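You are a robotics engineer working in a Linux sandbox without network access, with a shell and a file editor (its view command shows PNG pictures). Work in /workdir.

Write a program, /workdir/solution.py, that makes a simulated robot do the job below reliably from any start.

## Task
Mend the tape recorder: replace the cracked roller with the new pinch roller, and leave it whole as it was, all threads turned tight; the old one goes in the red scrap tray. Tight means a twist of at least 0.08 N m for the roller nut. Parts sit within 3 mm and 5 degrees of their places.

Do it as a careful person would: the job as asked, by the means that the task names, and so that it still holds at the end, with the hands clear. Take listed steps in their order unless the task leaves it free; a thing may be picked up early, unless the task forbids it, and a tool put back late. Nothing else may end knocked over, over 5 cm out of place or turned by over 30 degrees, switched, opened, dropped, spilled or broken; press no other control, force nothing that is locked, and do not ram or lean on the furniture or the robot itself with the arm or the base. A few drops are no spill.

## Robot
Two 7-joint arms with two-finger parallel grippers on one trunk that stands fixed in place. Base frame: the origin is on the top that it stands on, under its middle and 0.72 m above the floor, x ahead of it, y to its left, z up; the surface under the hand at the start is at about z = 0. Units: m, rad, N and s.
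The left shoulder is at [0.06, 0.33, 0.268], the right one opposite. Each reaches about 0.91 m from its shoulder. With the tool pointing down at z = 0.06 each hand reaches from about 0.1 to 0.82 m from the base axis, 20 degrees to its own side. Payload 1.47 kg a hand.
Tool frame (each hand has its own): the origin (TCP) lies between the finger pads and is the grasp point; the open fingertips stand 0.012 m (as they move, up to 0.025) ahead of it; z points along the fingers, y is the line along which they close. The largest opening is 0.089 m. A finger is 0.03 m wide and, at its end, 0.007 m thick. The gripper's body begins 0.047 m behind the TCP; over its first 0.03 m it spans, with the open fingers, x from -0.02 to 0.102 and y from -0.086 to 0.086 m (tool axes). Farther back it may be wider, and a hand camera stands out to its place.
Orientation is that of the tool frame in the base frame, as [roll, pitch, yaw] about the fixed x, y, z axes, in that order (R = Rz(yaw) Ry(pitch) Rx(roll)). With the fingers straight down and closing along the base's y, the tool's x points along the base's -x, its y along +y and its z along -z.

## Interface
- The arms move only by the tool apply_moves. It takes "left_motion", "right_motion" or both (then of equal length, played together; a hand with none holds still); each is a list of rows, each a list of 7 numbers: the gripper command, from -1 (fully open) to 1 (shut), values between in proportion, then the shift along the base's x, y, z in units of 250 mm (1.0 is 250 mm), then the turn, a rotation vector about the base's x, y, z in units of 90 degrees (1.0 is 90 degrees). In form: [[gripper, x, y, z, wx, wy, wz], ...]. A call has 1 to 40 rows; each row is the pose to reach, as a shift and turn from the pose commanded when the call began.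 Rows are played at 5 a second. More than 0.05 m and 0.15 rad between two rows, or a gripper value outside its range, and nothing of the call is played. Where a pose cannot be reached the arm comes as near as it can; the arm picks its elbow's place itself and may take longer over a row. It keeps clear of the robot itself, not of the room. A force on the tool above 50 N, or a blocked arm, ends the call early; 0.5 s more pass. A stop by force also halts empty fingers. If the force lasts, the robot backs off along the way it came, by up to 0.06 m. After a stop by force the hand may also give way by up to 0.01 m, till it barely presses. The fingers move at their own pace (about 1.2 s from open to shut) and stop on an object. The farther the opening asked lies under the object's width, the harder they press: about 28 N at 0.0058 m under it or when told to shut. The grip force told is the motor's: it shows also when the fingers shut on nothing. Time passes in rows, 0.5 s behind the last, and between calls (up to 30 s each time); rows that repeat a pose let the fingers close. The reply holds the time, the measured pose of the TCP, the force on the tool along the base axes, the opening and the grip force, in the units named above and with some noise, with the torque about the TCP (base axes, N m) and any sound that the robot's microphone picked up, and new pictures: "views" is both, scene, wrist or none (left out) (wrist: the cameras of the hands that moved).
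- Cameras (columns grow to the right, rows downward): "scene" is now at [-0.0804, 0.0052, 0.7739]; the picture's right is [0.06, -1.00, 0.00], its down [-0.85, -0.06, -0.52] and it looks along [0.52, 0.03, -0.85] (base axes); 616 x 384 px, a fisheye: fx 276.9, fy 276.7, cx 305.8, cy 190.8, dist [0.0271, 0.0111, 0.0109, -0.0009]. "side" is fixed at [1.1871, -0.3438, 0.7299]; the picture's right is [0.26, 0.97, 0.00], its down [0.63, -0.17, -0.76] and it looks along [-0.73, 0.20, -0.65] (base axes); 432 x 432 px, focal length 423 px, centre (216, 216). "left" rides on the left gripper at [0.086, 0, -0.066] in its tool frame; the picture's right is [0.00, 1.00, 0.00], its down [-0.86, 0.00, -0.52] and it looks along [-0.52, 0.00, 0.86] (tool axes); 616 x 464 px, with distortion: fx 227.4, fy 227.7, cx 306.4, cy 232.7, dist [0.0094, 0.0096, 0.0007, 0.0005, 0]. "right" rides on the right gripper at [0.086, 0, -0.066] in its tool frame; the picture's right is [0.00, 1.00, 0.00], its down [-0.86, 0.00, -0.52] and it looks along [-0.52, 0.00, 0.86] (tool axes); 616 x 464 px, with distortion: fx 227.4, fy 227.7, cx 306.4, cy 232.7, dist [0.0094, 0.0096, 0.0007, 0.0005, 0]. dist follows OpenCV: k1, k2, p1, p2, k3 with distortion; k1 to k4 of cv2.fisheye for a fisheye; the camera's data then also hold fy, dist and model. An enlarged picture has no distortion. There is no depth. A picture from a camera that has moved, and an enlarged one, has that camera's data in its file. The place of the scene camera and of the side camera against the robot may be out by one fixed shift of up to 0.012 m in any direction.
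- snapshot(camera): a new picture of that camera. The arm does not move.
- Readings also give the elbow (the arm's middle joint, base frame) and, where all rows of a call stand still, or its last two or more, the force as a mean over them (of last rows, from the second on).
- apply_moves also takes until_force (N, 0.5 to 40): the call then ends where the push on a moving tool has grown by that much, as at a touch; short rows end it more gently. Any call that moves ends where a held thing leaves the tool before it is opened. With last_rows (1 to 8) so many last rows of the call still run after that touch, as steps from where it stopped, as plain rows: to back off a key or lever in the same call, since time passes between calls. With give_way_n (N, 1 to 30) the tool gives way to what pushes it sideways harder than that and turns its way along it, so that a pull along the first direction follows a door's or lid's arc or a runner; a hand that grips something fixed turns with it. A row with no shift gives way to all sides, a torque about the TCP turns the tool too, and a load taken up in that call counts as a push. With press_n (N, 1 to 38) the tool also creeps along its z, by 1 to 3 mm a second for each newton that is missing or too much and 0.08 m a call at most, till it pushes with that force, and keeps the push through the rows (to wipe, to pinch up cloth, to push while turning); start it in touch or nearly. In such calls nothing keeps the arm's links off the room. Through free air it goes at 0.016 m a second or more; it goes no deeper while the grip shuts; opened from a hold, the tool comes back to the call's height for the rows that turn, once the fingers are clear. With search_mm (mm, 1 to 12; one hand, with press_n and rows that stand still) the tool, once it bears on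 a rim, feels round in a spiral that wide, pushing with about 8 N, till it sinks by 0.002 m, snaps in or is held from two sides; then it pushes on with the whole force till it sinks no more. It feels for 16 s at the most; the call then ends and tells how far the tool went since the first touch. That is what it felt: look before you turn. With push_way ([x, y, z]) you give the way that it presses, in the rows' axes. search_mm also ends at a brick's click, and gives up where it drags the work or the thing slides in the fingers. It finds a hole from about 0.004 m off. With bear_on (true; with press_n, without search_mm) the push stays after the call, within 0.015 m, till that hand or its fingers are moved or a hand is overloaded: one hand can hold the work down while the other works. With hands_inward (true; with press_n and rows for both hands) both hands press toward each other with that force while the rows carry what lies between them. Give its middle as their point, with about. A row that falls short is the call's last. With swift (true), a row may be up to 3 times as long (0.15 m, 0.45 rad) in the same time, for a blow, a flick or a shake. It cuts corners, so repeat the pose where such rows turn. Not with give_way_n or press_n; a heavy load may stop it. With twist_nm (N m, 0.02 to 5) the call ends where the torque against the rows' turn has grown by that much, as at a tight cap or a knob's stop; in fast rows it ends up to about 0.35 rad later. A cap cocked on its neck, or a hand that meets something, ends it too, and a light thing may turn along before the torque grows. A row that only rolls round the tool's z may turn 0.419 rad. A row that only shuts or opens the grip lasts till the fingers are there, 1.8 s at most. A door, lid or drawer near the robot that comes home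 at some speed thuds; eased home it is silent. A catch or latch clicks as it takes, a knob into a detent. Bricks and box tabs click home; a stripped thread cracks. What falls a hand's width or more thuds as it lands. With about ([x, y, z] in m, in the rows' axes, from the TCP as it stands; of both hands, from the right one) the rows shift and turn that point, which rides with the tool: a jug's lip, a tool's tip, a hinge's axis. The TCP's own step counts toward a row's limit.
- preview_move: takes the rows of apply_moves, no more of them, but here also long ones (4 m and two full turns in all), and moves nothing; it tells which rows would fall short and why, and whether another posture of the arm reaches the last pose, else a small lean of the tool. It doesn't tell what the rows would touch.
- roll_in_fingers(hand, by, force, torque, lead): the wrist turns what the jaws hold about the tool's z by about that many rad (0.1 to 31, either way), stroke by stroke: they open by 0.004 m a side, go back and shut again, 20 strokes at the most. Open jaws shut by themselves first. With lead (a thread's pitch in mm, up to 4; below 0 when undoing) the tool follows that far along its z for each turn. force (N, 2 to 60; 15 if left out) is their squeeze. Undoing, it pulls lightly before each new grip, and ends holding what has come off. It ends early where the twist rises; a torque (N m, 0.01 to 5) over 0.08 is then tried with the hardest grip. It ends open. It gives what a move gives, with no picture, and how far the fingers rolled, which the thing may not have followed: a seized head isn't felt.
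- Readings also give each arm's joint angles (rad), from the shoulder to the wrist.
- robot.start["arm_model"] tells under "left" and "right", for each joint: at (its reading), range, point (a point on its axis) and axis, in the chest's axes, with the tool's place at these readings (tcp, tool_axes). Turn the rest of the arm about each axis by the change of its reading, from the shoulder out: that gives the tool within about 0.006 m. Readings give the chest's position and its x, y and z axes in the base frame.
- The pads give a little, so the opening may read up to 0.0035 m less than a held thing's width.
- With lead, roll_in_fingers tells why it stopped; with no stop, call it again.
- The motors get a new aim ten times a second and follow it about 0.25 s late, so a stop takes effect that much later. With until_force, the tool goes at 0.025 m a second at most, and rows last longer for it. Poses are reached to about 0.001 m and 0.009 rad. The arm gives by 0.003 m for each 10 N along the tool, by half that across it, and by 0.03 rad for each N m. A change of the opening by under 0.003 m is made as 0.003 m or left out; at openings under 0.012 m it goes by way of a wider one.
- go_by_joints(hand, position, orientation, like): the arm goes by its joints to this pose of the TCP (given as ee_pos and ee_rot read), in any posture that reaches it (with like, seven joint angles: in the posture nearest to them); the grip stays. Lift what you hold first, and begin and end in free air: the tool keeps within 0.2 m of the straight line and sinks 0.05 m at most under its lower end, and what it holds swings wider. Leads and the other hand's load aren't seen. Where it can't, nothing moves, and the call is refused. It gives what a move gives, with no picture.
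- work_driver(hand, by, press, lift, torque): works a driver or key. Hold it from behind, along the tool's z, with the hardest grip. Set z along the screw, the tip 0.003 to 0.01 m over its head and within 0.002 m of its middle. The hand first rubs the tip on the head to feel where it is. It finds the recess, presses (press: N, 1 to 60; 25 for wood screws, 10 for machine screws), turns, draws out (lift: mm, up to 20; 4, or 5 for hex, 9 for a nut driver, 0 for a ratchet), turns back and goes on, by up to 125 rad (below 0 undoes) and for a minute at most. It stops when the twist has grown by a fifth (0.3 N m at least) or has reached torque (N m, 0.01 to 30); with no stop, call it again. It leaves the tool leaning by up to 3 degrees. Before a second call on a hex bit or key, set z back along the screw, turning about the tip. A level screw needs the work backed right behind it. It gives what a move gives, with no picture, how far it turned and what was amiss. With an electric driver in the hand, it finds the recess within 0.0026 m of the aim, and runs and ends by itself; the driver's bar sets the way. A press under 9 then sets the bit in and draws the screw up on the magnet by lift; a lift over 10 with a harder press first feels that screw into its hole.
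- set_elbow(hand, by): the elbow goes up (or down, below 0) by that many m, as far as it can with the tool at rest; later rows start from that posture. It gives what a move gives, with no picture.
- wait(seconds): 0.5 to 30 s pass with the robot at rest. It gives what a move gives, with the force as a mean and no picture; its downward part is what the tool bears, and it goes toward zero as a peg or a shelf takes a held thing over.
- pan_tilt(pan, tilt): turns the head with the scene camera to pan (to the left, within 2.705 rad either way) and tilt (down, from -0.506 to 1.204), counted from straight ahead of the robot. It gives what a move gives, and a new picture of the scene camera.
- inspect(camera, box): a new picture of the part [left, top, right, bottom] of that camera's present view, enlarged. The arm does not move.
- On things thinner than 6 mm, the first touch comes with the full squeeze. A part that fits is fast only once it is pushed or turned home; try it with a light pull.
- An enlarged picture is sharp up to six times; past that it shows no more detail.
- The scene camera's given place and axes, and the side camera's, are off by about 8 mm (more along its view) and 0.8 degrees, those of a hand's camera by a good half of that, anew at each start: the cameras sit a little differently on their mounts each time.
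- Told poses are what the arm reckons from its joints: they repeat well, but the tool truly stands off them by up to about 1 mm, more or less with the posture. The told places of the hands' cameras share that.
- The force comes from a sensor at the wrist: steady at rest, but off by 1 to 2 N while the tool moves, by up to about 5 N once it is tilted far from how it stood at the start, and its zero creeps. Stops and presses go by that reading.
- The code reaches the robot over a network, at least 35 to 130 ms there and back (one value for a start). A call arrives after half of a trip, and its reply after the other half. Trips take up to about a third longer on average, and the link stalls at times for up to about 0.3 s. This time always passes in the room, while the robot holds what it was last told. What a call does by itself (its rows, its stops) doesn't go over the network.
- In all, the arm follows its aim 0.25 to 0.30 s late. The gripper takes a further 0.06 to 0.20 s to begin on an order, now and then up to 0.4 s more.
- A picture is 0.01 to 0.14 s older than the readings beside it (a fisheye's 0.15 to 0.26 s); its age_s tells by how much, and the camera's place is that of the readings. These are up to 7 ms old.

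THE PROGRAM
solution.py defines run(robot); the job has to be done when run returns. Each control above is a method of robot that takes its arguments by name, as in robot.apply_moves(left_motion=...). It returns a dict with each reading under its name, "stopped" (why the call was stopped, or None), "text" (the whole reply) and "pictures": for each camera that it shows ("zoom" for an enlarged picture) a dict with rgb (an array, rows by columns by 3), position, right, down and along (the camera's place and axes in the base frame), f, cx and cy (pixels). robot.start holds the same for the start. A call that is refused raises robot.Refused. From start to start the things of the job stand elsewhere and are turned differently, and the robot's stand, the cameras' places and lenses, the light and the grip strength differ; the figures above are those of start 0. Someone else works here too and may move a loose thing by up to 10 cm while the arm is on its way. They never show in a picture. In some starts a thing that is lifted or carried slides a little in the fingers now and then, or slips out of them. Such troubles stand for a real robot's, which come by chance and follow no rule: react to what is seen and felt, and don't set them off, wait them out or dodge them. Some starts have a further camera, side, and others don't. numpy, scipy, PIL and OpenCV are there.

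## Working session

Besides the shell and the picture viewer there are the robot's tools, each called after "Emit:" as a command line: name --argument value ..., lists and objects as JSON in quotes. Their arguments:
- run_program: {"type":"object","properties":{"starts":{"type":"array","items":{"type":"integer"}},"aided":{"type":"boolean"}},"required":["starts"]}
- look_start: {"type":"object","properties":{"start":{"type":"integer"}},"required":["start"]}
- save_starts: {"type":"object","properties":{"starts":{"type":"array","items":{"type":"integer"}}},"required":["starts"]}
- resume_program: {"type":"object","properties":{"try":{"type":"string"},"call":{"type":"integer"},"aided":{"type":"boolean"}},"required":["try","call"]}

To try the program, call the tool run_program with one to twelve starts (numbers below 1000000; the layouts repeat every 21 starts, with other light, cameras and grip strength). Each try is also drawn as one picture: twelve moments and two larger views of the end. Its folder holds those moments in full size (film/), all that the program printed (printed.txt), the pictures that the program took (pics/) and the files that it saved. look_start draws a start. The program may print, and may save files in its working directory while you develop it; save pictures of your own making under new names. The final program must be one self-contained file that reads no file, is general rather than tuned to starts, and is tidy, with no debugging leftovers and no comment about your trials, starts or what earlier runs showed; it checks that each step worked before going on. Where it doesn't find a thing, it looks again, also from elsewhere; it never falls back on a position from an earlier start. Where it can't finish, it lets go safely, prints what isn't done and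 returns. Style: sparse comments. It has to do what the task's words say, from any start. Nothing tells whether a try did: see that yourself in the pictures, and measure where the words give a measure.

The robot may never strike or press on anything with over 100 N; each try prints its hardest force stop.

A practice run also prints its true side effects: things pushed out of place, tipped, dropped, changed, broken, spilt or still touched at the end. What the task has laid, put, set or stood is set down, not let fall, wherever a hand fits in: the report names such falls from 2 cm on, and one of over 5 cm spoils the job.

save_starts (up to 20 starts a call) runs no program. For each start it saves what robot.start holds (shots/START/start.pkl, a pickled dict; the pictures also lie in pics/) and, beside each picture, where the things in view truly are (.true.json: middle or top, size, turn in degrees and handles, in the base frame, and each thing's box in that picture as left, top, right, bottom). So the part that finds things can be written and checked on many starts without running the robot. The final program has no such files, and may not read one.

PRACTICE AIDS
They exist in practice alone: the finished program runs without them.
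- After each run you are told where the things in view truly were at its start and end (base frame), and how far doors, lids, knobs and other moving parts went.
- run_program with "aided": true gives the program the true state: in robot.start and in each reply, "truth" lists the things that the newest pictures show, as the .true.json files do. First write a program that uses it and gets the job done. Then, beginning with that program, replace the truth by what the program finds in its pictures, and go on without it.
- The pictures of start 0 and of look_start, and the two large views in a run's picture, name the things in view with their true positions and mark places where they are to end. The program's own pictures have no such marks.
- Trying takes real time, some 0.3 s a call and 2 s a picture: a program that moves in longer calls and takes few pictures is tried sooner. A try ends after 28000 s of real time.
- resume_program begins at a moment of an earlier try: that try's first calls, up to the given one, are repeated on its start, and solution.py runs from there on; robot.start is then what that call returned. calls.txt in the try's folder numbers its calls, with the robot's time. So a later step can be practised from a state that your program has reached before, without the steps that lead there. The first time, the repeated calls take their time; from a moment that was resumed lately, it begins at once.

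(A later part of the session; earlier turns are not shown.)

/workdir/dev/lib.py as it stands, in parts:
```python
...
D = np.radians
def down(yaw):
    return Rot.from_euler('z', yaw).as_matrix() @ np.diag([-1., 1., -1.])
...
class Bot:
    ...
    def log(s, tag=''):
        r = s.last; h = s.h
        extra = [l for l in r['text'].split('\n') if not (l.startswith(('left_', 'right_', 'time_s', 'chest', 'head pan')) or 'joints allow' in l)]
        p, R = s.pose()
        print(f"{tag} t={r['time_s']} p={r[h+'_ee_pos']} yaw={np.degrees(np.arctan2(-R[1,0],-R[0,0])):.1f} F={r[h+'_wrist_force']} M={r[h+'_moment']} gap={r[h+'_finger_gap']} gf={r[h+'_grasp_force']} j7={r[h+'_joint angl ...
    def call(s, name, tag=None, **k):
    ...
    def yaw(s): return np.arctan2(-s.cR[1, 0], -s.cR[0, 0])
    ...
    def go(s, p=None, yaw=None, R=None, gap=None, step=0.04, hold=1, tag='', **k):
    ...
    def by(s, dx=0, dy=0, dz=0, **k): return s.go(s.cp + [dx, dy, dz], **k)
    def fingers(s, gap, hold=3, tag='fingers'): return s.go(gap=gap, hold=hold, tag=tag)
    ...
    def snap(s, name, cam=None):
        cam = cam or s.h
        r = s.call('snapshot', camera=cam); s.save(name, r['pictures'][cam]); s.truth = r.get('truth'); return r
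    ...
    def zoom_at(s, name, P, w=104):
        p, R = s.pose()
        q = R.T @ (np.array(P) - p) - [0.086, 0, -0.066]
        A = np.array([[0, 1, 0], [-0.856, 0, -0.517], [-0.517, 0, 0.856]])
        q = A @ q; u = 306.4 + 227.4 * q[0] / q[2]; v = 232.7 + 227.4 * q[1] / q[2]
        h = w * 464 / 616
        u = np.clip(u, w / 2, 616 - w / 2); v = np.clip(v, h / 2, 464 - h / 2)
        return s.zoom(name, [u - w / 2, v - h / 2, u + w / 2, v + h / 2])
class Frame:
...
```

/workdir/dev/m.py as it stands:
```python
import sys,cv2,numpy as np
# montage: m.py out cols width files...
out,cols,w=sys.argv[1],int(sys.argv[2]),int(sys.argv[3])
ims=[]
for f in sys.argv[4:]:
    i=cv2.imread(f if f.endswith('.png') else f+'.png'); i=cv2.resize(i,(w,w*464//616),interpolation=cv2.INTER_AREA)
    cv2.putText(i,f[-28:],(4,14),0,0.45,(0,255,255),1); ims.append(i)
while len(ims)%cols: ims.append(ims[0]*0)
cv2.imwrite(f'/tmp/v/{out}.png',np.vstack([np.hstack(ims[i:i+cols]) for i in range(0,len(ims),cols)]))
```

View /tmp/v/a.png

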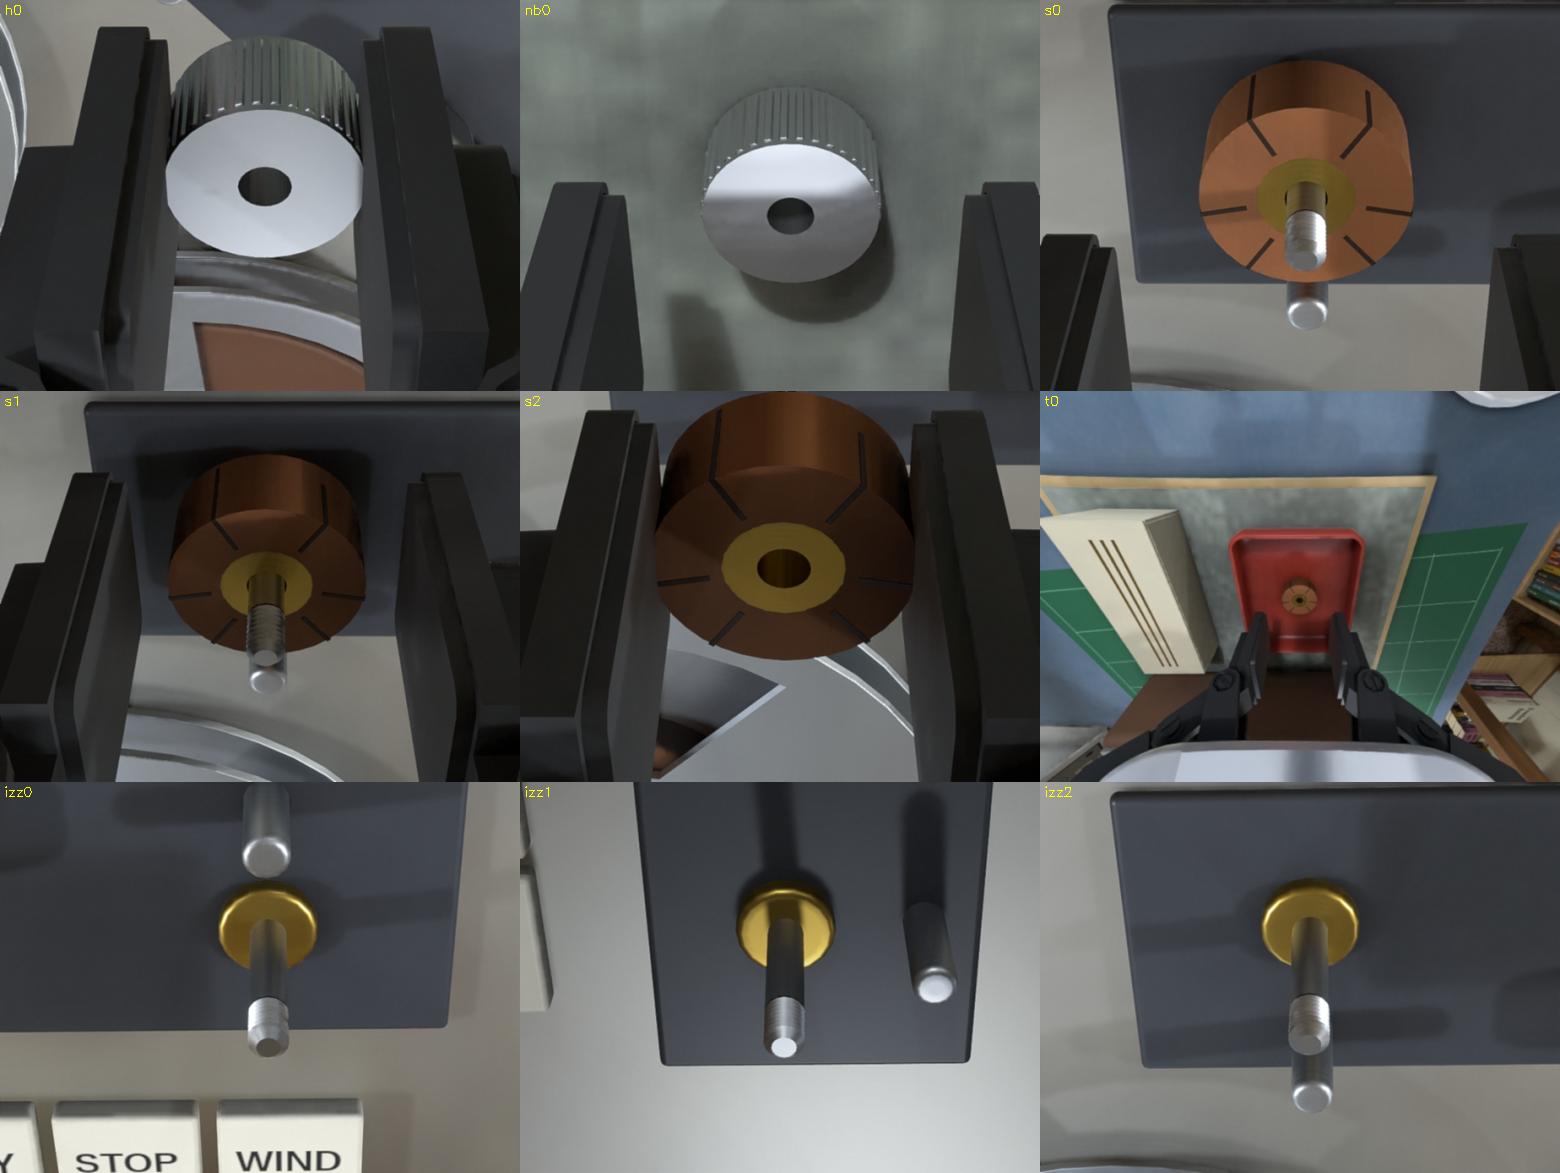

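```bash
cd /workdir; cat > dev/p1.py <<'E'
def tr(b, names=('roller nut', 'pinch roller', 'head cover')):
    print('   ', [(t['name'], t['centre'], t['yaw'], t['tilt']) for t in b.truth if t['name'] in names])
def run(robot):
    b = Bot(robot, 'left')
    F = Frame(0.466, 0.133, D(174))
    S = np.array([0.4366, 0.1978, 0])
    P = np.array([0.6863, 0.172, 0]); N = np.array([0.679, 0.1008, 0])
    b.go(S + [0, 0, 0.19], tag=None)
    b.go(P + [0, 0, 0.19], F.yaw, gap=0.045, tag=None)
    b.snap('p0')
    b.go(P + [0, 0, 0.07], tag=None)
    b.snap('p1'); b.zoom_at('p2', P + [0, 0, 0.015])
    b.go(P + [0, 0, 0.0357], until_force=3, tag=None)
    b.fingers(0)
    b.by(dz=0.03, tag=None)
    b.zoom_at('p3', b.cp - [0, 0, 0.018]); tr(b)
    b.go(P + [0, 0, 0.19], tag=None)
    b.go(S + [0, 0, 0.19], F.yaw + D(90), tag=None)
    b.go(S + [0, 0, 0.146])
    b.zoom_at('p4', b.cp - [0, 0, 0.028], 130); tr(b)
    b.go(S + [0, 0, 0.112], until_force=3, step=0.001)
    b.fingers(0.040)
    b.go(S + [0, 0, 0.19], tag=None)
    b.zoom_at('p5', S + [0, 0, 0.1]); tr(b)
    b.go(N + [0, 0, 0.19], F.yaw, tag=None)
    b.go(N + [0, 0, 0.06], tag=None)
    b.go(N + [0, 0, 0.036], until_force=3, tag=None)
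    b.fingers(0)
    b.go(N + [0, 0, 0.19], tag=None)
    b.go(S + [0, 0, 0.19], F.yaw, tag=None)
    b.go(S + [0, 0, 0.146])
    b.zoom_at('p6', b.cp - [0, 0, 0.028], 130); tr(b)
    b.go(S + [0, 0, 0.128], until_force=3, step=0.001)
    b.zoom_at('p7', b.cp - [0, 0, 0.028], 130); tr(b)
    for i in range(4):
        r = b.call('roll_in_fingers', hand='left', by=20.0, lead=0.8, force=20, torque=0.12, tag='roll')
        b.zoom_at(f'n{i+1}', S + [0, 0, 0.11], 104); tr(b)
        if r['stopped']: break
E
sed -i "s/ st={r\['stopped'\]}\"/ st={(r['stopped'] or '')[:16]}\"/; s/or 'joints allow' in l)/or 'joints allow' in l or 'changed by as much' in l)/" dev/lib.py
cat dev/lib.py dev/p1.py > solution.py
```

```text
(no output)
```

Emit:
resume_program --try "009_start1" --call 94 --aided true

```text
start 1: the program ran to its end; ended at 582 s after 34 calls; force stops 0; side effects: none; picture: runs/010_start1/film.png
truly, at the start (base frame, m): tape recorder middle [0.466, 0.133, 0.061], turned 174.0 degrees; pinch roller middle [0.686, 0.172, 0.014], turned 174.0 degrees; head cover middle [0.472, 0.191, 0.101], turned 174.0 degrees; red scrap tray inside top [0.226, 0.197, 0.012], turned 174.0 degrees; red scrap tray middle [0.226, 0.197, 0.019], turned 174.0 degrees; repair board middle [0.466, 0.133, 0.004], turned 174.0 degrees; recorder leaflet middle [0.579, -0.248, 0.107], turned 163.0 degrees
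truly, at the end (base frame, m): tape recorder middle [0.466, 0.133, 0.061], turned 174.0 degrees; pinch roller middle [0.436, 0.199, 0.095], turned -96.0 degrees; roller nut middle [0.436, 0.198, 0.108], turned -37.0 degrees; head cover middle [0.215, 0.089, 0.026], turned -6.0 degrees; cracked roller middle [0.226, 0.198, 0.018], turned -95.0 degrees; red scrap tray inside top [0.226, 0.197, 0.012], turned 174.0 degrees; repair board middle [0.466, 0.133, 0.004], turned 174.0 degrees; red scrap tray middle [0.226, 0.197, 0.019], turned 174.0 degrees
4.0, 0), ('roller nut', [0.679, 0.101, 0.014], 128.0, 0), ('head cover', [0.215, 0.089, 0.026], -6.0, 0)]
 t=391.5 p=[0.4362, 0.1981, 0.1463] yaw=-96.1 F=[0.0, -0.1, -0.6] M=[0.02, 0.01, 0.02] gap=0.0282 gf=28.1 j7=1.838 st= 
    [('pinch roller', [0.436, 0.199, 0.124], -96.0, 0), ('roller nut', [0.679, 0.101, 0.014], 128.0, 0), ('head cover', [0.215, 0.089, 0.026], -6.0, 0)]
 t=398.6 p=[0.4365, 0.1979, 0.1168] yaw=-96.1 F=[0.1, -0.1, 0.0] M=[0.0, 0.0, 0.01] gap=0.0282 gf=28.2 j7=1.826 st=stopped in row 3 
fingers t=400.4 p=[0.4365, 0.1979, 0.1168] yaw=-96.1 F=[0.0, -0.1, -0.3] M=[0.01, -0.01, 0.01] gap=0.04 gf=0.1 j7=1.826 st= 
    [('pinch roller', [0.436, 0.199, 0.095], -96.0, 0), ('roller nut', [0.679, 0.101, 0.014], 128.0, 0), ('head cover', [0.215, 0.089, 0.026], -6.0, 0)]
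fingers t=410.4 p=[0.6787, 0.101, 0.0361] yaw=174.5 F=[0.2, 0.0, -0.2] M=[0.02, 0.03, 0.02] gap=0.0211 gf=27.9 j7=0.232 st= 
 t=415.6 p=[0.4361, 0.1978, 0.1458] yaw=174.5 F=[0.0, 0.2, -0.9] M=[-0.03, 0.0, 0.02] gap=0.0211 gf=28.0 j7=0.257 st= 
    [('pinch roller', [0.436, 0.199, 0.095], -96.0, 0), ('roller nut', [0.437, 0.198, 0.124], 128.0, 0), ('head cover', [0.215, 0.089, 0.026], -6.0, 0)]
 t=417.9 p=[0.4366, 0.1977, 0.1409] yaw=174.5 F=[-0.6, 0.3, -0.3] M=[0.01, -0.01, 0.01] gap=0.0211 gf=27.3 j7=0.255 st=stopped in row 8 
    [('pinch roller', [0.436, 0.199, 0.095], -96.0, 0), ('roller nut', [0.437, 0.198, 0.119], 128.0, 0), ('head cover', [0.215, 0.089, 0.026], -6.0, 0)]
roll t=485.6 p=[0.4367, 0.1982, 0.1378] yaw=4.1 F=[0.1, 0.0, -0.7] M=[0.0, 0.02, 0.02] gap=0.0323 gf=0.0 j7=-2.723 st= ['fingers rolled: 18.675', 'strokes: 7']
    [('pinch roller', [0.436, 0.199, 0.095], -96.0, 0), ('roller nut', [0.436, 0.198, 0.111], 140.0, 0), ('head cover', [0.215, 0.089, 0.026], -6.0, 0)]
roll t=546.5 p=[0.4363, 0.1984, 0.1364] yaw=4.0 F=[0.2, -0.2, -0.5] M=[0.02, 0.02, 0.01] gap=0.0323 gf=0.0 j7=-2.749 st= ['fingers rolled: 15.708', 'strokes: 6']
    [('pinch roller', [0.436, 0.199, 0.095], -96.0, 0), ('roller nut', [0.436, 0.198, 0.109], -40.0, 0), ('head cover', [0.215, 0.089, 0.026], -6.0, 0)]
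roll t=582.1 p=[0.4364, 0.1983, 0.1345] yaw=66.2 F=[0.2, 0.0, -0.4] M=[-0.01, 0.01, 0.01] gap=0.0323 gf=0.1 j7=-1.674 st=the twist at the ['fingers rolled: 5.393', 'strokes: 4', 'stopped: the twist at the wrist rose to the torque asked for']
    [('pinch roller', [0.436, 0.199, 0.095], -96.0, 0), ('roller nut', [0.436, 0.198, 0.108], -37.0, 0), ('head cover', [0.215, 0.089, 0.026], -6.0, 0)]
```

```bash
cd /workdir/runs/010_start1; python3 /workdir/dev/m.py a 3 520 p0 p2 p3 p4 p5 p6 p7 n1 n3; cat calls.txt | tail -12
```

```text
117 412.0 s apply_moves
118 414.4 s apply_moves
119 415.6 s apply_moves
120 415.6 s inspect
121 417.9 s apply_moves
122 417.9 s inspect
123 485.6 s roll_in_fingers
124 485.6 s inspect
125 546.5 s roll_in_fingers
126 546.5 s inspect
127 582.1 s roll_in_fingers
128 582.2 s inspect
```

View /tmp/v/a.png

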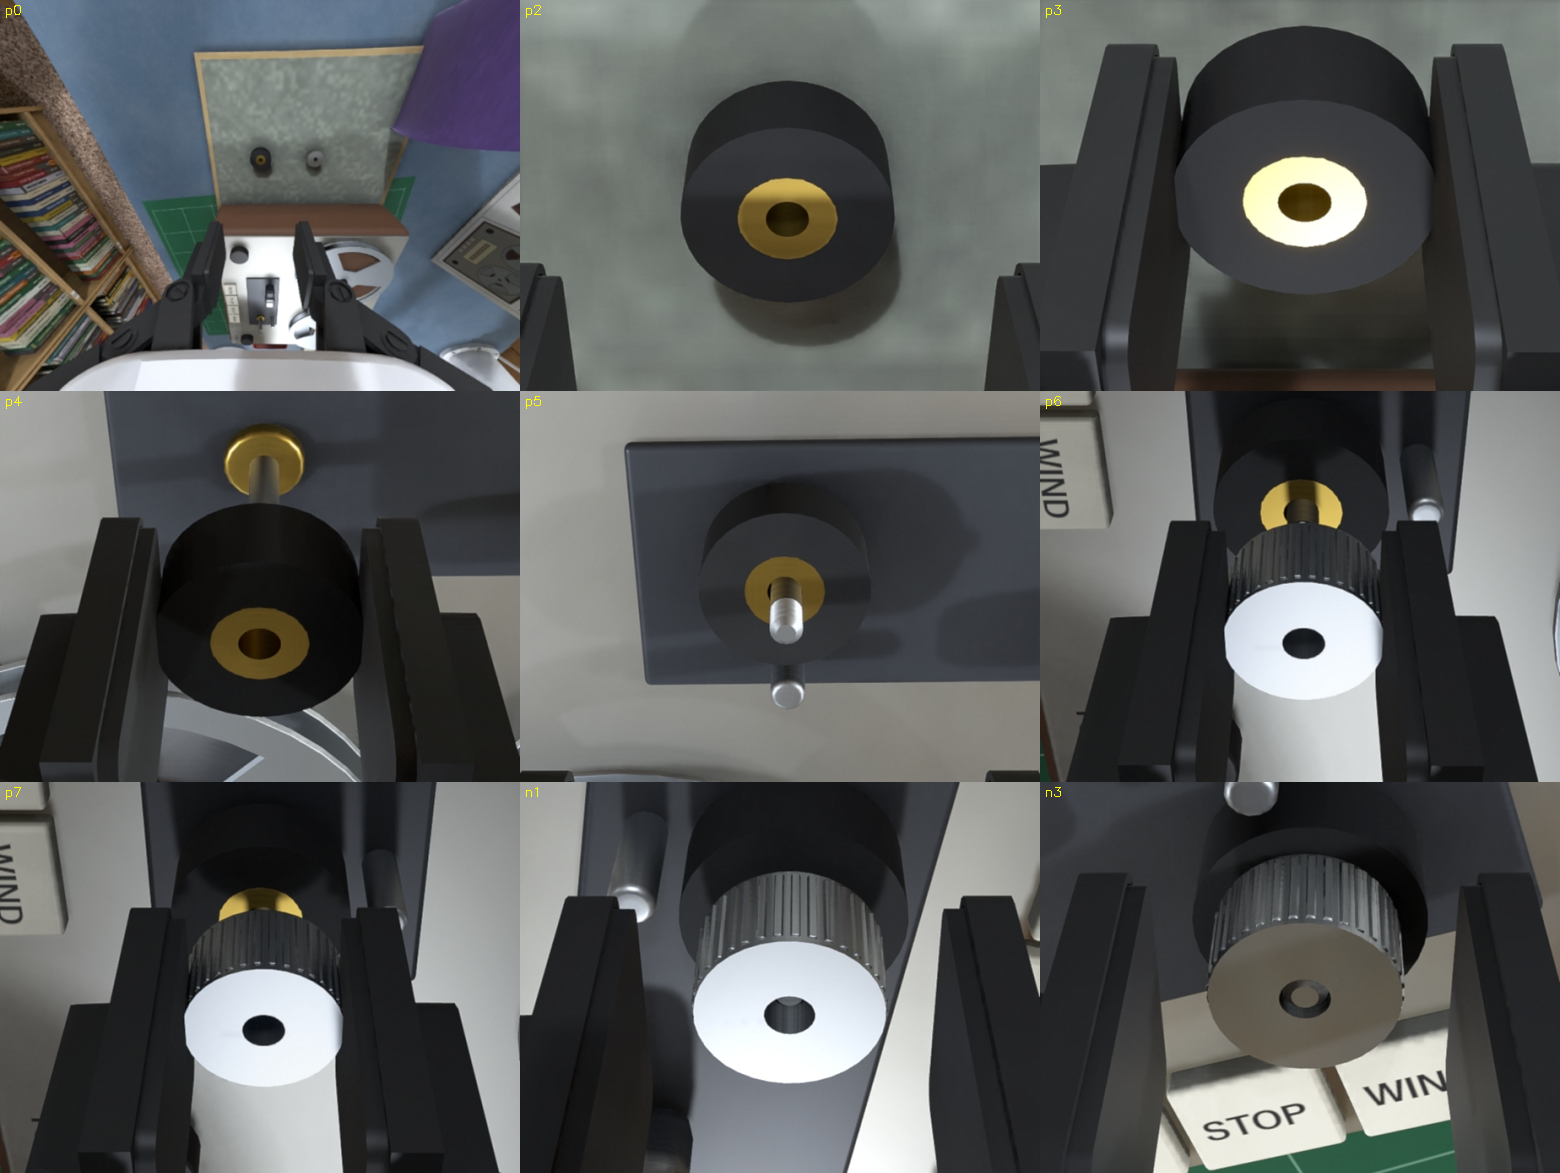

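```bash
cd /workdir; cat > dev/p1.py <<'E'
def tr(b, names=('roller nut', 'pinch roller', 'head cover')):
    print('   ', [(t['name'], t['centre'], t['yaw'], t['tilt']) for t in b.truth if t['name'] in names])
def run(robot):
    b = Bot(robot, 'left', grip=1.0)
    S = np.array([0.4366, 0.1978, 0])
    for dx, dy in [(0, 0), (-.5, 0), (-1, 0), (-1.5, 0), (-2.2, 0), (.5, 0), (1.2, 0), (-.5, .5), (-.5, 1.0), (-.5, -.5), (-.5, -1)]:
        b.go(S + [dx / 1000, dy / 1000, 0.144], tag=None, hold=2)
        b.go(S + [dx / 1000, dy / 1000, 0.131], until_force=3, step=0.001, tag=f'{dx},{dy}')
        b.by(dz=0.008, tag=None)
    b.zoom_at('q', b.cp - [0, 0, 0.028], 130); tr(b)
E
cat dev/lib.py dev/p1.py > solution.py
```

```text
(no output)
```

Emit:
resume_program --try "010_start1" --call 120 --aided true

```text
start 1: the program ran to its end; ended at 460 s after 34 calls; force stops 0; side effects: reel nut is still touched; picture: runs/011_start1/film.png
truly, at the start (base frame, m): tape recorder middle [0.466, 0.133, 0.061], turned 174.0 degrees; pinch roller middle [0.686, 0.172, 0.014], turned 174.0 degrees; head cover middle [0.472, 0.191, 0.101], turned 174.0 degrees; red scrap tray inside top [0.226, 0.197, 0.012], turned 174.0 degrees; red scrap tray middle [0.226, 0.197, 0.019], turned 174.0 degrees; repair board middle [0.466, 0.133, 0.004], turned 174.0 degrees; recorder leaflet middle [0.579, -0.248, 0.107], turned 163.0 degrees
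truly, at the end (base frame, m): tape recorder middle [0.466, 0.133, 0.061], turned 175.0 degrees; pinch roller middle [0.435, 0.199, 0.095], turned -96.0 degrees; roller nut middle [0.437, 0.197, 0.128], turned 129.0 degrees; head cover middle [0.215, 0.089, 0.026], turned -6.0 degrees; cracked roller middle [0.226, 0.198, 0.018], turned -95.0 degrees; red scrap tray inside top [0.226, 0.197, 0.012], turned 174.0 degrees; repair board middle [0.466, 0.133, 0.004], turned 174.0 degrees; red scrap tray middle [0.226, 0.197, 0.019], turned 174.0 degrees
0,0 t=418.4 p=[0.4372, 0.1981, 0.1418] yaw=174.5 F=[-0.5, 0.0, -0.1] M=[0.0, 0.0, 0.01] gap=0.0211 gf=28.0 j7=0.253 st=stopped in row 5 
-0.5,0 t=423.4 p=[0.4358, 0.1981, 0.1347] yaw=174.5 F=[0.2, 0.1, -0.4] M=[0.0, -0.01, 0.01] gap=0.0211 gf=28.0 j7=0.253 st=stopped in row 1 
-1,0 t=427.4 p=[0.4353, 0.1976, 0.1409] yaw=174.5 F=[-0.5, -0.1, -1.0] M=[0.07, -0.07, 0.01] gap=0.0211 gf=28.0 j7=0.257 st=stopped in row 6 
-1.5,0 t=432.3 p=[0.4357, 0.1981, 0.1349] yaw=174.5 F=[0.1, -0.2, -0.3] M=[0.09, -0.03, 0.01] gap=0.0211 gf=27.8 j7=0.253 st=stopped in row 1 
-2.2,0 t=436.9 p=[0.4343, 0.198, 0.1376] yaw=174.5 F=[0.1, 0.5, -1.1] M=[0.04, -0.08, 0.01] gap=0.0211 gf=27.8 j7=0.257 st=stopped in row 9 
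0.5,0 t=440.6 p=[0.4377, 0.197, 0.1421] yaw=174.5 F=[-0.1, -0.1, -0.2] M=[0.01, -0.02, 0.01] gap=0.0211 gf=28.3 j7=0.255 st=stopped in row 5 
1.2,0 t=444.2 p=[0.4371, 0.1977, 0.142] yaw=174.5 F=[0.1, -0.1, -0.4] M=[-0.01, 0.0, 0.01] gap=0.0211 gf=28.4 j7=0.253 st=stopped in row 4 
-0.5,0.5 t=448.0 p=[0.4361, 0.1983, 0.1418] yaw=174.5 F=[-0.5, -0.4, -0.1] M=[0.05, 0.01, 0.01] gap=0.0211 gf=28.4 j7=0.253 st=stopped in row 5 
-0.5,1.0 t=451.6 p=[0.4362, 0.1989, 0.142] yaw=174.5 F=[0.0, 0.0, -0.4] M=[-0.02, -0.03, 0.01] gap=0.0211 gf=28.1 j7=0.251 st=stopped in row 4 
-0.5,-0.5 t=455.3 p=[0.4359, 0.1975, 0.142] yaw=174.5 F=[-0.2, 0.4, -0.2] M=[0.0, 0.05, 0.01] gap=0.0211 gf=28.3 j7=0.255 st=stopped in row 5 
-0.5,-1 t=459.0 p=[0.4363, 0.1969, 0.142] yaw=174.5 F=[0.2, 0.0, -0.4] M=[0.0, 0.03, 0.01] gap=0.0211 gf=27.6 j7=0.255 st=stopped in row 5 
    [('pinch roller', [0.435, 0.199, 0.095], -96.0, 0), ('roller nut', [0.437, 0.197, 0.128], 129.0, 0), ('head cover', [0.215, 0.089, 0.026], -6.0, 0)]
```

```bash
cd /workdir; cat > dev/p1.py <<'E'
def tr(b, names=('roller nut', 'tape recorder', 'head cover')):
    print('   ', [(t['centre'], t['yaw'], t['tilt']) for t in b.truth if t['name'] in names])
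def run(robot):
    b = Bot(robot, 'left')
    F = Frame(0.466, 0.133, D(174))
    S = np.array([0.4360, 0.1981, 0])
    b.go(S + [0, 0, 0.130], F.yaw, tag=None)
    b.fingers(0)
    for i in range(6):
        b.go(R=down(b.yaw() - 0.02), hold=4, tag='tw')
    b.zoom_at('n', S + [0, 0, 0.11], 104); tr(b)
    b.fingers(0.034)
    b.go(S + [0, 0, 0.20], tag=None)
    C = np.array([0.2150, 0.0889, 0])
    b.go(C + [0, 0, 0.20], F.yaw + np.pi, gap=0.07, tag=None)
    b.go(C + [0, 0, 0.047], until_force=4, tag=None)
    b.fingers(0)
    b.go(C + [0, 0, 0.20], tag=None)
    b.go(F(0, -0.058, 0.20), F.yaw, tag=None)
    b.go(F(0, -0.058, 0.135))
    b.snap('c0'); tr(b)
    b.go(F(0, -0.058, 0.120), until_force=3, step=0.001)
    for i in range(7):
        b.by(dz=-0.0007, hold=3)
    b.snap('c1'); tr(b)
    b.fingers(0.07)
    b.by(dz=0.06)
    b.snap('c2'); tr(b)
E
cat dev/lib.py dev/p1.py > solution.py
```

```text
(no output)
```

Emit:
resume_program --try "010_start1" --call 128 --aided true

```text
start 1: the program ran to its end; ended at 641 s after 32 calls; force stops 0; side effects: none; picture: runs/012_start1/film.png
truly, at the start (base frame, m): tape recorder middle [0.466, 0.133, 0.061], turned 174.0 degrees; pinch roller middle [0.686, 0.172, 0.014], turned 174.0 degrees; head cover middle [0.472, 0.191, 0.101], turned 174.0 degrees; red scrap tray inside top [0.226, 0.197, 0.012], turned 174.0 degrees; red scrap tray middle [0.226, 0.197, 0.019], turned 174.0 degrees; repair board middle [0.466, 0.133, 0.004], turned 174.0 degrees; recorder leaflet middle [0.579, -0.248, 0.107], turned 163.0 degrees
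truly, at the end (base frame, m): tape recorder middle [0.466, 0.133, 0.061], turned 174.0 degrees; pinch roller middle [0.436, 0.199, 0.095], turned -96.0 degrees; roller nut middle [0.437, 0.198, 0.108], turned -40.0 degrees; head cover middle [0.472, 0.191, 0.102], turned 174.0 degrees; cracked roller middle [0.226, 0.198, 0.018], turned -95.0 degrees; red scrap tray inside top [0.226, 0.197, 0.012], turned 174.0 degrees; repair board middle [0.466, 0.133, 0.004], turned 174.0 degrees; red scrap tray middle [0.226, 0.197, 0.019], turned 174.0 degrees
 t=592.6 p=[0.4361, 0.1982, 0.1302] yaw=171.0 F=[0.3, -0.2, -0.2] M=[0.03, 0.0, 0.21] gap=0.0221 gf=27.7 j7=0.166 st= 
tw t=594.2 p=[0.4362, 0.1982, 0.1302] yaw=169.8 F=[0.2, -0.2, -0.3] M=[-0.01, 0.01, 0.16] gap=0.0221 gf=28.4 j7=0.147 st= 
tw t=595.8 p=[0.4362, 0.1982, 0.1302] yaw=168.5 F=[0.4, -0.2, -0.2] M=[0.04, 0.04, 0.13] gap=0.0221 gf=28.0 j7=0.124 st= 
tw t=597.4 p=[0.4362, 0.1982, 0.1302] yaw=167.6 F=[0.4, -0.4, 0.0] M=[0.03, 0.04, 0.18] gap=0.0221 gf=27.5 j7=0.11 st= 
    [([0.466, 0.133, 0.061], 174.0, 0), ([0.436, 0.198, 0.108], -40.0, 0), ([0.215, 0.089, 0.026], -6.0, 0)]
fingers t=599.3 p=[0.4362, 0.1982, 0.1302] yaw=167.1 F=[0.5, -0.2, -0.3] M=[0.03, 0.06, 0.01] gap=0.0339 gf=0.1 j7=0.101 st= 
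fingers t=615.3 p=[0.2151, 0.0889, 0.047] yaw=-5.7 F=[0.6, -0.2, 0.1] M=[0.0, 0.04, 0.0] gap=0.0528 gf=27.4 j7=-2.244 st= 
 t=624.3 p=[0.4718, 0.1907, 0.1351] yaw=174.1 F=[0.2, 0.0, -0.7] M=[-0.01, 0.04, 0.01] gap=0.0528 gf=26.8 j7=0.223 st= 
    [([0.466, 0.133, 0.061], 174.0, 0), ([0.436, 0.198, 0.108], -40.0, 0), ([0.472, 0.191, 0.114], 174.0, 0)]
 t=627.7 p=[0.4722, 0.1905, 0.1237] yaw=174.1 F=[0.3, 0.0, 0.4] M=[0.01, 0.04, 0.01] gap=0.0528 gf=28.0 j7=0.227 st=stopped in row 1 
 t=629.1 p=[0.4724, 0.1905, 0.1237] yaw=174.1 F=[0.2, -0.1, 2.5] M=[0.07, 0.07, 0.01] gap=0.0528 gf=27.3 j7=0.227 st= 
 t=630.6 p=[0.4724, 0.1905, 0.1237] yaw=174.1 F=[0.1, 0.1, 2.6] M=[0.02, 0.07, 0.02] gap=0.0528 gf=27.0 j7=0.227 st= 
 t=632.0 p=[0.4725, 0.1904, 0.1237] yaw=174.1 F=[-1.2, 0.6, 4.6] M=[0.02, 0.1, 0.01] gap=0.0528 gf=27.5 j7=0.227 st= 
 t=633.4 p=[0.4725, 0.1904, 0.1237] yaw=174.1 F=[-1.3, 0.6, 4.6] M=[0.02, 0.07, 0.01] gap=0.0528 gf=26.9 j7=0.227 st= 
 t=634.8 p=[0.4726, 0.1904, 0.1236] yaw=174.1 F=[-2.3, 1.0, 7.1] M=[0.02, 0.12, 0.01] gap=0.0528 gf=27.2 j7=0.227 st= 
 t=636.2 p=[0.4726, 0.1905, 0.1236] yaw=174.1 F=[-2.0, -0.1, 8.2] M=[0.04, 0.14, 0.02] gap=0.0528 gf=27.3 j7=0.225 st= 
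 t=637.6 p=[0.4727, 0.1905, 0.1236] yaw=174.1 F=[-4.4, 1.5, 11.1] M=[0.05, 0.17, 0.01] gap=0.0528 gf=27.5 j7=0.227 st= 
    [([0.466, 0.133, 0.061], 174.0, 0), ([0.437, 0.198, 0.108], -40.0, 0), ([0.473, 0.191, 0.102], 174.0, 0)]
fingers t=639.9 p=[0.4724, 0.1905, 0.1237] yaw=174.1 F=[0.6, 0.1, 0.1] M=[-0.02, 0.1, 0.01] gap=0.0701 gf=0.1 j7=0.227 st= 
 t=641.1 p=[0.4715, 0.1911, 0.179] yaw=174.1 F=[0.6, 0.2, -0.2] M=[-0.03, 0.08, 0.0] gap=0.0701 gf=0.0 j7=0.216 st= 
    [([0.466, 0.133, 0.061], 174.0, 0), ([0.437, 0.198, 0.108], -40.0, 0), ([0.472, 0.191, 0.102], 174.0, 0)]
```

```bash
cd /workdir; cut -c1-170 runs/012_start1/printed.txt
```

```text
fingers t=587.8 p=[0.4361, 0.1982, 0.1303] yaw=174.2 F=[0.9, 0.1, 0.1] M=[0.0, -0.02, 0.02] gap=0.0221 gf=28.0 j7=0.222 st= 
tw t=589.4 p=[0.4361, 0.1982, 0.1303] yaw=173.5 F=[0.1, -0.1, 0.0] M=[-0.01, -0.01, 0.16] gap=0.0221 gf=27.8 j7=0.208 st= 
tw t=591.0 p=[0.4361, 0.1982, 0.1302] yaw=172.1 F=[0.1, -0.1, 0.0] M=[0.02, 0.0, 0.14] gap=0.0221 gf=27.6 j7=0.183 st= 
tw t=592.6 p=[0.4361, 0.1982, 0.1302] yaw=171.0 F=[0.3, -0.2, -0.2] M=[0.03, 0.0, 0.21] gap=0.0221 gf=27.7 j7=0.166 st= 
tw t=594.2 p=[0.4362, 0.1982, 0.1302] yaw=169.8 F=[0.2, -0.2, -0.3] M=[-0.01, 0.01, 0.16] gap=0.0221 gf=28.4 j7=0.147 st= 
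tw t=595.8 p=[0.4362, 0.1982, 0.1302] yaw=168.5 F=[0.4, -0.2, -0.2] M=[0.04, 0.04, 0.13] gap=0.0221 gf=28.0 j7=0.124 st= 
tw t=597.4 p=[0.4362, 0.1982, 0.1302] yaw=167.6 F=[0.4, -0.4, 0.0] M=[0.03, 0.04, 0.18] gap=0.0221 gf=27.5 j7=0.11 st= 
    [([0.466, 0.133, 0.061], 174.0, 0), ([0.436, 0.198, 0.108], -40.0, 0), ([0.215, 0.089, 0.026], -6.0, 0)]
fingers t=599.3 p=[0.4362, 0.1982, 0.1302] yaw=167.1 F=[0.5, -0.2, -0.3] M=[0.03, 0.06, 0.01] gap=0.0339 gf=0.1 j7=0.101 st= 
fingers t=615.3 p=[0.2151, 0.0889, 0.047] yaw=-5.7 F=[0.6, -0.2, 0.1] M=[0.0, 0.04, 0.0] gap=0.0528 gf=27.4 j7=-2.244 st= 
 t=624.3 p=[0.4718, 0.1907, 0.1351] yaw=174.1 F=[0.2, 0.0, -0.7] M=[-0.01, 0.04, 0.01] gap=0.0528 gf=26.8 j7=0.223 st= 
    [([0.466, 0.133, 0.061], 174.0, 0), ([0.436, 0.198, 0.108], -40.0, 0), ([0.472, 0.191, 0.114], 174.0, 0)]
 t=627.7 p=[0.4722, 0.1905, 0.1237] yaw=174.1 F=[0.3, 0.0, 0.4] M=[0.01, 0.04, 0.01] gap=0.0528 gf=28.0 j7=0.227 st=stopped in row 1 
 t=629.1 p=[0.4724, 0.1905, 0.1237] yaw=174.1 F=[0.2, -0.1, 2.5] M=[0.07, 0.07, 0.01] gap=0.0528 gf=27.3 j7=0.227 st= 
 t=630.6 p=[0.4724, 0.1905, 0.1237] yaw=174.1 F=[0.1, 0.1, 2.6] M=[0.02, 0.07, 0.02] gap=0.0528 gf=27.0 j7=0.227 st= 
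 t=632.0 p=[0.4725, 0.1904, 0.1237] yaw=174.1 F=[-1.2, 0.6, 4.6] M=[0.02, 0.1, 0.01] gap=0.0528 gf=27.5 j7=0.227 st= 
 t=633.4 p=[0.4725, 0.1904, 0.1237] yaw=174.1 F=[-1.3, 0.6, 4.6] M=[0.02, 0.07, 0.01] gap=0.0528 gf=26.9 j7=0.227 st= 
 t=634.8 p=[0.4726, 0.1904, 0.1236] yaw=174.1 F=[-2.3, 1.0, 7.1] M=[0.02, 0.12, 0.01] gap=0.0528 gf=27.2 j7=0.227 st= 
 t=636.2 p=[0.4726, 0.1905, 0.1236] yaw=174.1 F=[-2.0, -0.1, 8.2] M=[0.04, 0.14, 0.02] gap=0.0528 gf=27.3 j7=0.225 st= 
 t=637.6 p=[0.4727, 0.1905, 0.1236] yaw=174.1 F=[-4.4, 1.5, 11.1] M=[0.05, 0.17, 0.01] gap=0.0528 gf=27.5 j7=0.227 st= 
    [([0.466, 0.133, 0.061], 174.0, 0), ([0.437, 0.198, 0.108], -40.0, 0), ([0.473, 0.191, 0.102], 174.0, 0)]
fingers t=639.9 p=[0.4724, 0.1905, 0.1237] yaw=174.1 F=[0.6, 0.1, 0.1] M=[-0.02, 0.1, 0.01] gap=0.0701 gf=0.1 j7=0.227 st= 
 t=641.1 p=[0.4715, 0.1911, 0.179] yaw=174.1 F=[0.6, 0.2, -0.2] M=[-0.03, 0.08, 0.0] gap=0.0701 gf=0.0 j7=0.216 st= 
    [([0.466, 0.133, 0.061], 174.0, 0), ([0.437, 0.198, 0.108], -40.0, 0), ([0.472, 0.191, 0.102], 174.0, 0)]
```

```bash
cd /workdir; grep -n "62[0-9]\.\|63[0-9]\." runs/012_start1/calls.txt; cat > dev/p1.py <<'E'
def tr(b, names=('roller nut', 'tape recorder', 'head cover')):
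    print('   ', [(t['centre'], t['yaw'], t['tilt']) for t in b.truth if t['name'] in names])
def run(robot):
    b = Bot(robot, 'left', grip=1.0)
    for f in (10, 13, 16, 20, 25):
        r = b.go(hold=9, press_n=f, tag=f'press{f}')
    print(r['text'])
    b.snap('c1'); tr(b)
    b.by(dz=0.002, hold=3)
    b.by(dz=0.002, hold=3)
    b.snap('c1'); tr(b)
    b.fingers(0.07)
    b.by(dz=0.06)
    b.snap('c2'); tr(b)
E
cat dev/lib.py dev/p1.py > solution.py
```

```text
146:146 623.1 s apply_moves
147:147 624.3 s apply_moves
148:148 624.4 s snapshot
149:149 627.7 s apply_moves
150:150 629.1 s apply_moves
151:151 630.6 s apply_moves
152:152 632.0 s apply_moves
153:153 633.4 s apply_moves
154:154 634.8 s apply_moves
155:155 636.2 s apply_moves
156:156 637.6 s apply_moves
157:157 637.7 s snapshot
158:158 639.9 s apply_moves
```

Emit:
resume_program --try "012_start1" --call 149 --aided true

```text
start 1: the program ran to its end; ended at 647 s after 12 calls; force stops 0; side effects: none; picture: runs/013_start1/film.png
truly, at the start (base frame, m): tape recorder middle [0.466, 0.133, 0.061], turned 174.0 degrees; pinch roller middle [0.686, 0.172, 0.014], turned 174.0 degrees; head cover middle [0.472, 0.191, 0.101], turned 174.0 degrees; red scrap tray inside top [0.226, 0.197, 0.012], turned 174.0 degrees; red scrap tray middle [0.226, 0.197, 0.019], turned 174.0 degrees; repair board middle [0.466, 0.133, 0.004], turned 174.0 degrees; recorder leaflet middle [0.579, -0.248, 0.107], turned 163.0 degrees
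truly, at the end (base frame, m): tape recorder middle [0.467, 0.133, 0.061], turned 174.0 degrees; pinch roller middle [0.437, 0.199, 0.095], turned -96.0 degrees; head cover middle [0.473, 0.191, 0.101], turned 174.0 degrees; cracked roller middle [0.227, 0.198, 0.018], turned -95.0 degrees; red scrap tray inside top [0.227, 0.197, 0.012], turned 174.0 degrees; repair board middle [0.467, 0.133, 0.004], turned 174.0 degrees; red scrap tray middle [0.227, 0.197, 0.019], turned 174.0 degrees
press10 t=630.3 p=[0.4725, 0.1905, 0.1236] yaw=174.2 F=[-3.2, 0.3, 9.6] M=[0.04, 0.21, 0.05] gap=0.0528 gf=27.0 j7=0.227 st= 
press13 t=633.0 p=[0.4726, 0.1905, 0.1236] yaw=174.2 F=[-4.4, 0.5, 11.9] M=[0.06, 0.23, 0.06] gap=0.0528 gf=27.3 j7=0.227 st= 
press16 t=635.6 p=[0.4727, 0.1905, 0.1235] yaw=174.2 F=[-5.8, 1.3, 15.8] M=[0.06, 0.35, 0.06] gap=0.0528 gf=27.2 j7=0.227 st= 
press20 t=638.2 p=[0.4728, 0.1904, 0.1235] yaw=174.2 F=[-6.2, 2.6, 19.2] M=[0.12, 0.41, 0.02] gap=0.0528 gf=27.4 j7=0.229 st= 
press25 t=640.8 p=[0.4723, 0.1904, 0.1224] yaw=174.2 F=[-12.7, 4.4, 25.2] M=[0.06, 0.29, 0.03] gap=0.0528 gf=27.5 j7=0.227 st= ['heard: snap']
time_s: 640.8
left_ee_pos: [0.4723, 0.1904, 0.1224]
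left_ee_rot: [-3.141, 0.0, -0.101]
left_wrist_force: [-12.7, 4.4, 25.2]
left_mean force: [-11.74, 4.01, 24.38]
left_moment: [0.06, 0.29, 0.03]
left_finger_gap: 0.0528
left_grasp_force: 27.5
left_joint angles: [0.229, 0.038, 0.098, 2.325, -0.005, 0.777, 0.227]
left_elbow: [0.1209, 0.311, 0.5589]
right_ee_pos: [0.2495, -0.3507, 0.3796]
right_ee_rot: [-3.138, 0.0, -3.14]
right_wrist_force: [-0.1, 0.5, -0.1]
right_mean force: [-0.04, 0.53, -0.04]
right_moment: [-0.08, -0.02, 0.01]
right_finger_gap: 0.089
right_grasp_force: 0.1
right_joint angles: [0.583, -1.025, -0.293, 2.297, -0.262, 1.841, -2.787]
right_elbow: [-0.1189, -0.466, 0.463]
left joints allow a turn about the tool's z of: [3.316, -2.793]
chest position: [-0.0003, 0.0002, 0.268]
chest axes: [[1.0, 0.0, 0.0004], [0.0, 1.0, 0.0002], [-0.0004, -0.0002, 1.0]]
head pan, tilt: [0.66, 1.201]
heard: snap
    [([0.467, 0.133, 0.061], 174.0, 0), ([0.437, 0.198, 0.108], -40.0, 0), ([0.472, 0.191, 0.101], 174.0, 0)]
 t=642.3 p=[0.4723, 0.1904, 0.1224] yaw=174.2 F=[-10.6, 3.6, 21.1] M=[0.06, 0.23, 0.03] gap=0.0528 gf=27.3 j7=0.227 st= 
 t=643.7 p=[0.4724, 0.1904, 0.1224] yaw=174.1 F=[-6.5, 1.4, 15.8] M=[0.02, 0.23, 0.05] gap=0.0528 gf=26.5 j7=0.227 st= 
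    [([0.467, 0.133, 0.061], 174.0, 0), ([0.437, 0.198, 0.108], -40.0, 0), ([0.473, 0.191, 0.101], 174.0, 0)]
fingers t=646.0 p=[0.4724, 0.1904, 0.1224] yaw=174.2 F=[0.3, 0.2, -0.1] M=[-0.04, 0.04, 0.02] gap=0.0701 gf=0.0 j7=0.227 st= 
 t=647.2 p=[0.4716, 0.1908, 0.1747] yaw=174.1 F=[0.5, 0.3, -0.6] M=[-0.05, 0.07, 0.0] gap=0.0701 gf=0.0 j7=0.218 st= 
    [([0.467, 0.133, 0.061], 174.0, 0), ([0.437, 0.198, 0.108], -40.0, 0), ([0.473, 0.191, 0.101], 174.0, 0)]
```

```bash
cd /workdir; grep "^press\|^ \|^fing" runs/013_start1/printed.txt | cut -c1-250
```

```text
press10 t=630.3 p=[0.4725, 0.1905, 0.1236] yaw=174.2 F=[-3.2, 0.3, 9.6] M=[0.04, 0.21, 0.05] gap=0.0528 gf=27.0 j7=0.227 st= 
press13 t=633.0 p=[0.4726, 0.1905, 0.1236] yaw=174.2 F=[-4.4, 0.5, 11.9] M=[0.06, 0.23, 0.06] gap=0.0528 gf=27.3 j7=0.227 st= 
press16 t=635.6 p=[0.4727, 0.1905, 0.1235] yaw=174.2 F=[-5.8, 1.3, 15.8] M=[0.06, 0.35, 0.06] gap=0.0528 gf=27.2 j7=0.227 st= 
press20 t=638.2 p=[0.4728, 0.1904, 0.1235] yaw=174.2 F=[-6.2, 2.6, 19.2] M=[0.12, 0.41, 0.02] gap=0.0528 gf=27.4 j7=0.229 st= 
press25 t=640.8 p=[0.4723, 0.1904, 0.1224] yaw=174.2 F=[-12.7, 4.4, 25.2] M=[0.06, 0.29, 0.03] gap=0.0528 gf=27.5 j7=0.227 st= ['heard: snap']
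    [([0.467, 0.133, 0.061], 174.0, 0), ([0.437, 0.198, 0.108], -40.0, 0), ([0.472, 0.191, 0.101], 174.0, 0)]
 t=642.3 p=[0.4723, 0.1904, 0.1224] yaw=174.2 F=[-10.6, 3.6, 21.1] M=[0.06, 0.23, 0.03] gap=0.0528 gf=27.3 j7=0.227 st= 
 t=643.7 p=[0.4724, 0.1904, 0.1224] yaw=174.1 F=[-6.5, 1.4, 15.8] M=[0.02, 0.23, 0.05] gap=0.0528 gf=26.5 j7=0.227 st= 
    [([0.467, 0.133, 0.061], 174.0, 0), ([0.437, 0.198, 0.108], -40.0, 0), ([0.473, 0.191, 0.101], 174.0, 0)]
fingers t=646.0 p=[0.4724, 0.1904, 0.1224] yaw=174.2 F=[0.3, 0.2, -0.1] M=[-0.04, 0.04, 0.02] gap=0.0701 gf=0.0 j7=0.227 st= 
 t=647.2 p=[0.4716, 0.1908, 0.1747] yaw=174.1 F=[0.5, 0.3, -0.6] M=[-0.05, 0.07, 0.0] gap=0.0701 gf=0.0 j7=0.218 st= 
    [([0.467, 0.133, 0.061], 174.0, 0), ([0.437, 0.198, 0.108], -40.0, 0), ([0.473, 0.191, 0.101], 174.0, 0)]
```

```bash
cd /workdir; cat > dev/p1.py <<'E'
def run(robot):
    b = Bot(robot, 'left'); o = Bot(robot, 'right')
    o.go([0.25, -0.35, 0.38], tag=None)
    F = Frame(0.465, 0.051, D(-178))
    def views(tag, c, h, w):
        for k, a in enumerate([0, 90, 180, 270]):
            y = F.yaw + D(180 + a)
            b.go(c + [0.03 * np.cos(y), 0.03 * np.sin(y), h], y, tag=None, hold=3)
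            b.snap(f'{tag}{k}'); b.zoom_at(f'{tag}{k}z', c, w)
    views('a', F(0, 0, 0.09), 0.16, 360)
    b.go(F(0, -0.058, 0.22), F.yaw, tag=None)
    views('b', F(0, -0.058, 0.10), 0.08, 240)
    b.go(F(0, -0.058, 0.20), F.yaw, tag=None)
    b.fingers(0.070)
    b.go(F(0, -0.058, 0.122), until_force=5)
    b.fingers(0.0)
    b.by(dz=0.07, step=0.005, hold=3)
    b.snap('held'); b.zoom_at('heldz', b.cp, 300)
    b.go(F(0.245, 0.07, 0.20), F.yaw + np.pi)
    b.go(F(0.245, 0.07, 0.06))
    b.go(F(0.245, 0.07, 0.04), until_force=3, step=0.002)
    b.fingers(0.075)
    b.go(F(0.245, 0.07, 0.15))
    b.snap('tray')
    b.go(F(0.245, 0.07, 0.20))
    views('c', F(0, -0.058, 0.09), 0.08, 200)
    b.go(F(0, -0.058, 0.22), F.yaw, tag=None)
    views('d', F(0.036, -0.062, 0.10), 0.05, 104)
E
cat dev/lib.py dev/p1.py > solution.py
```

```text
(no output)
```

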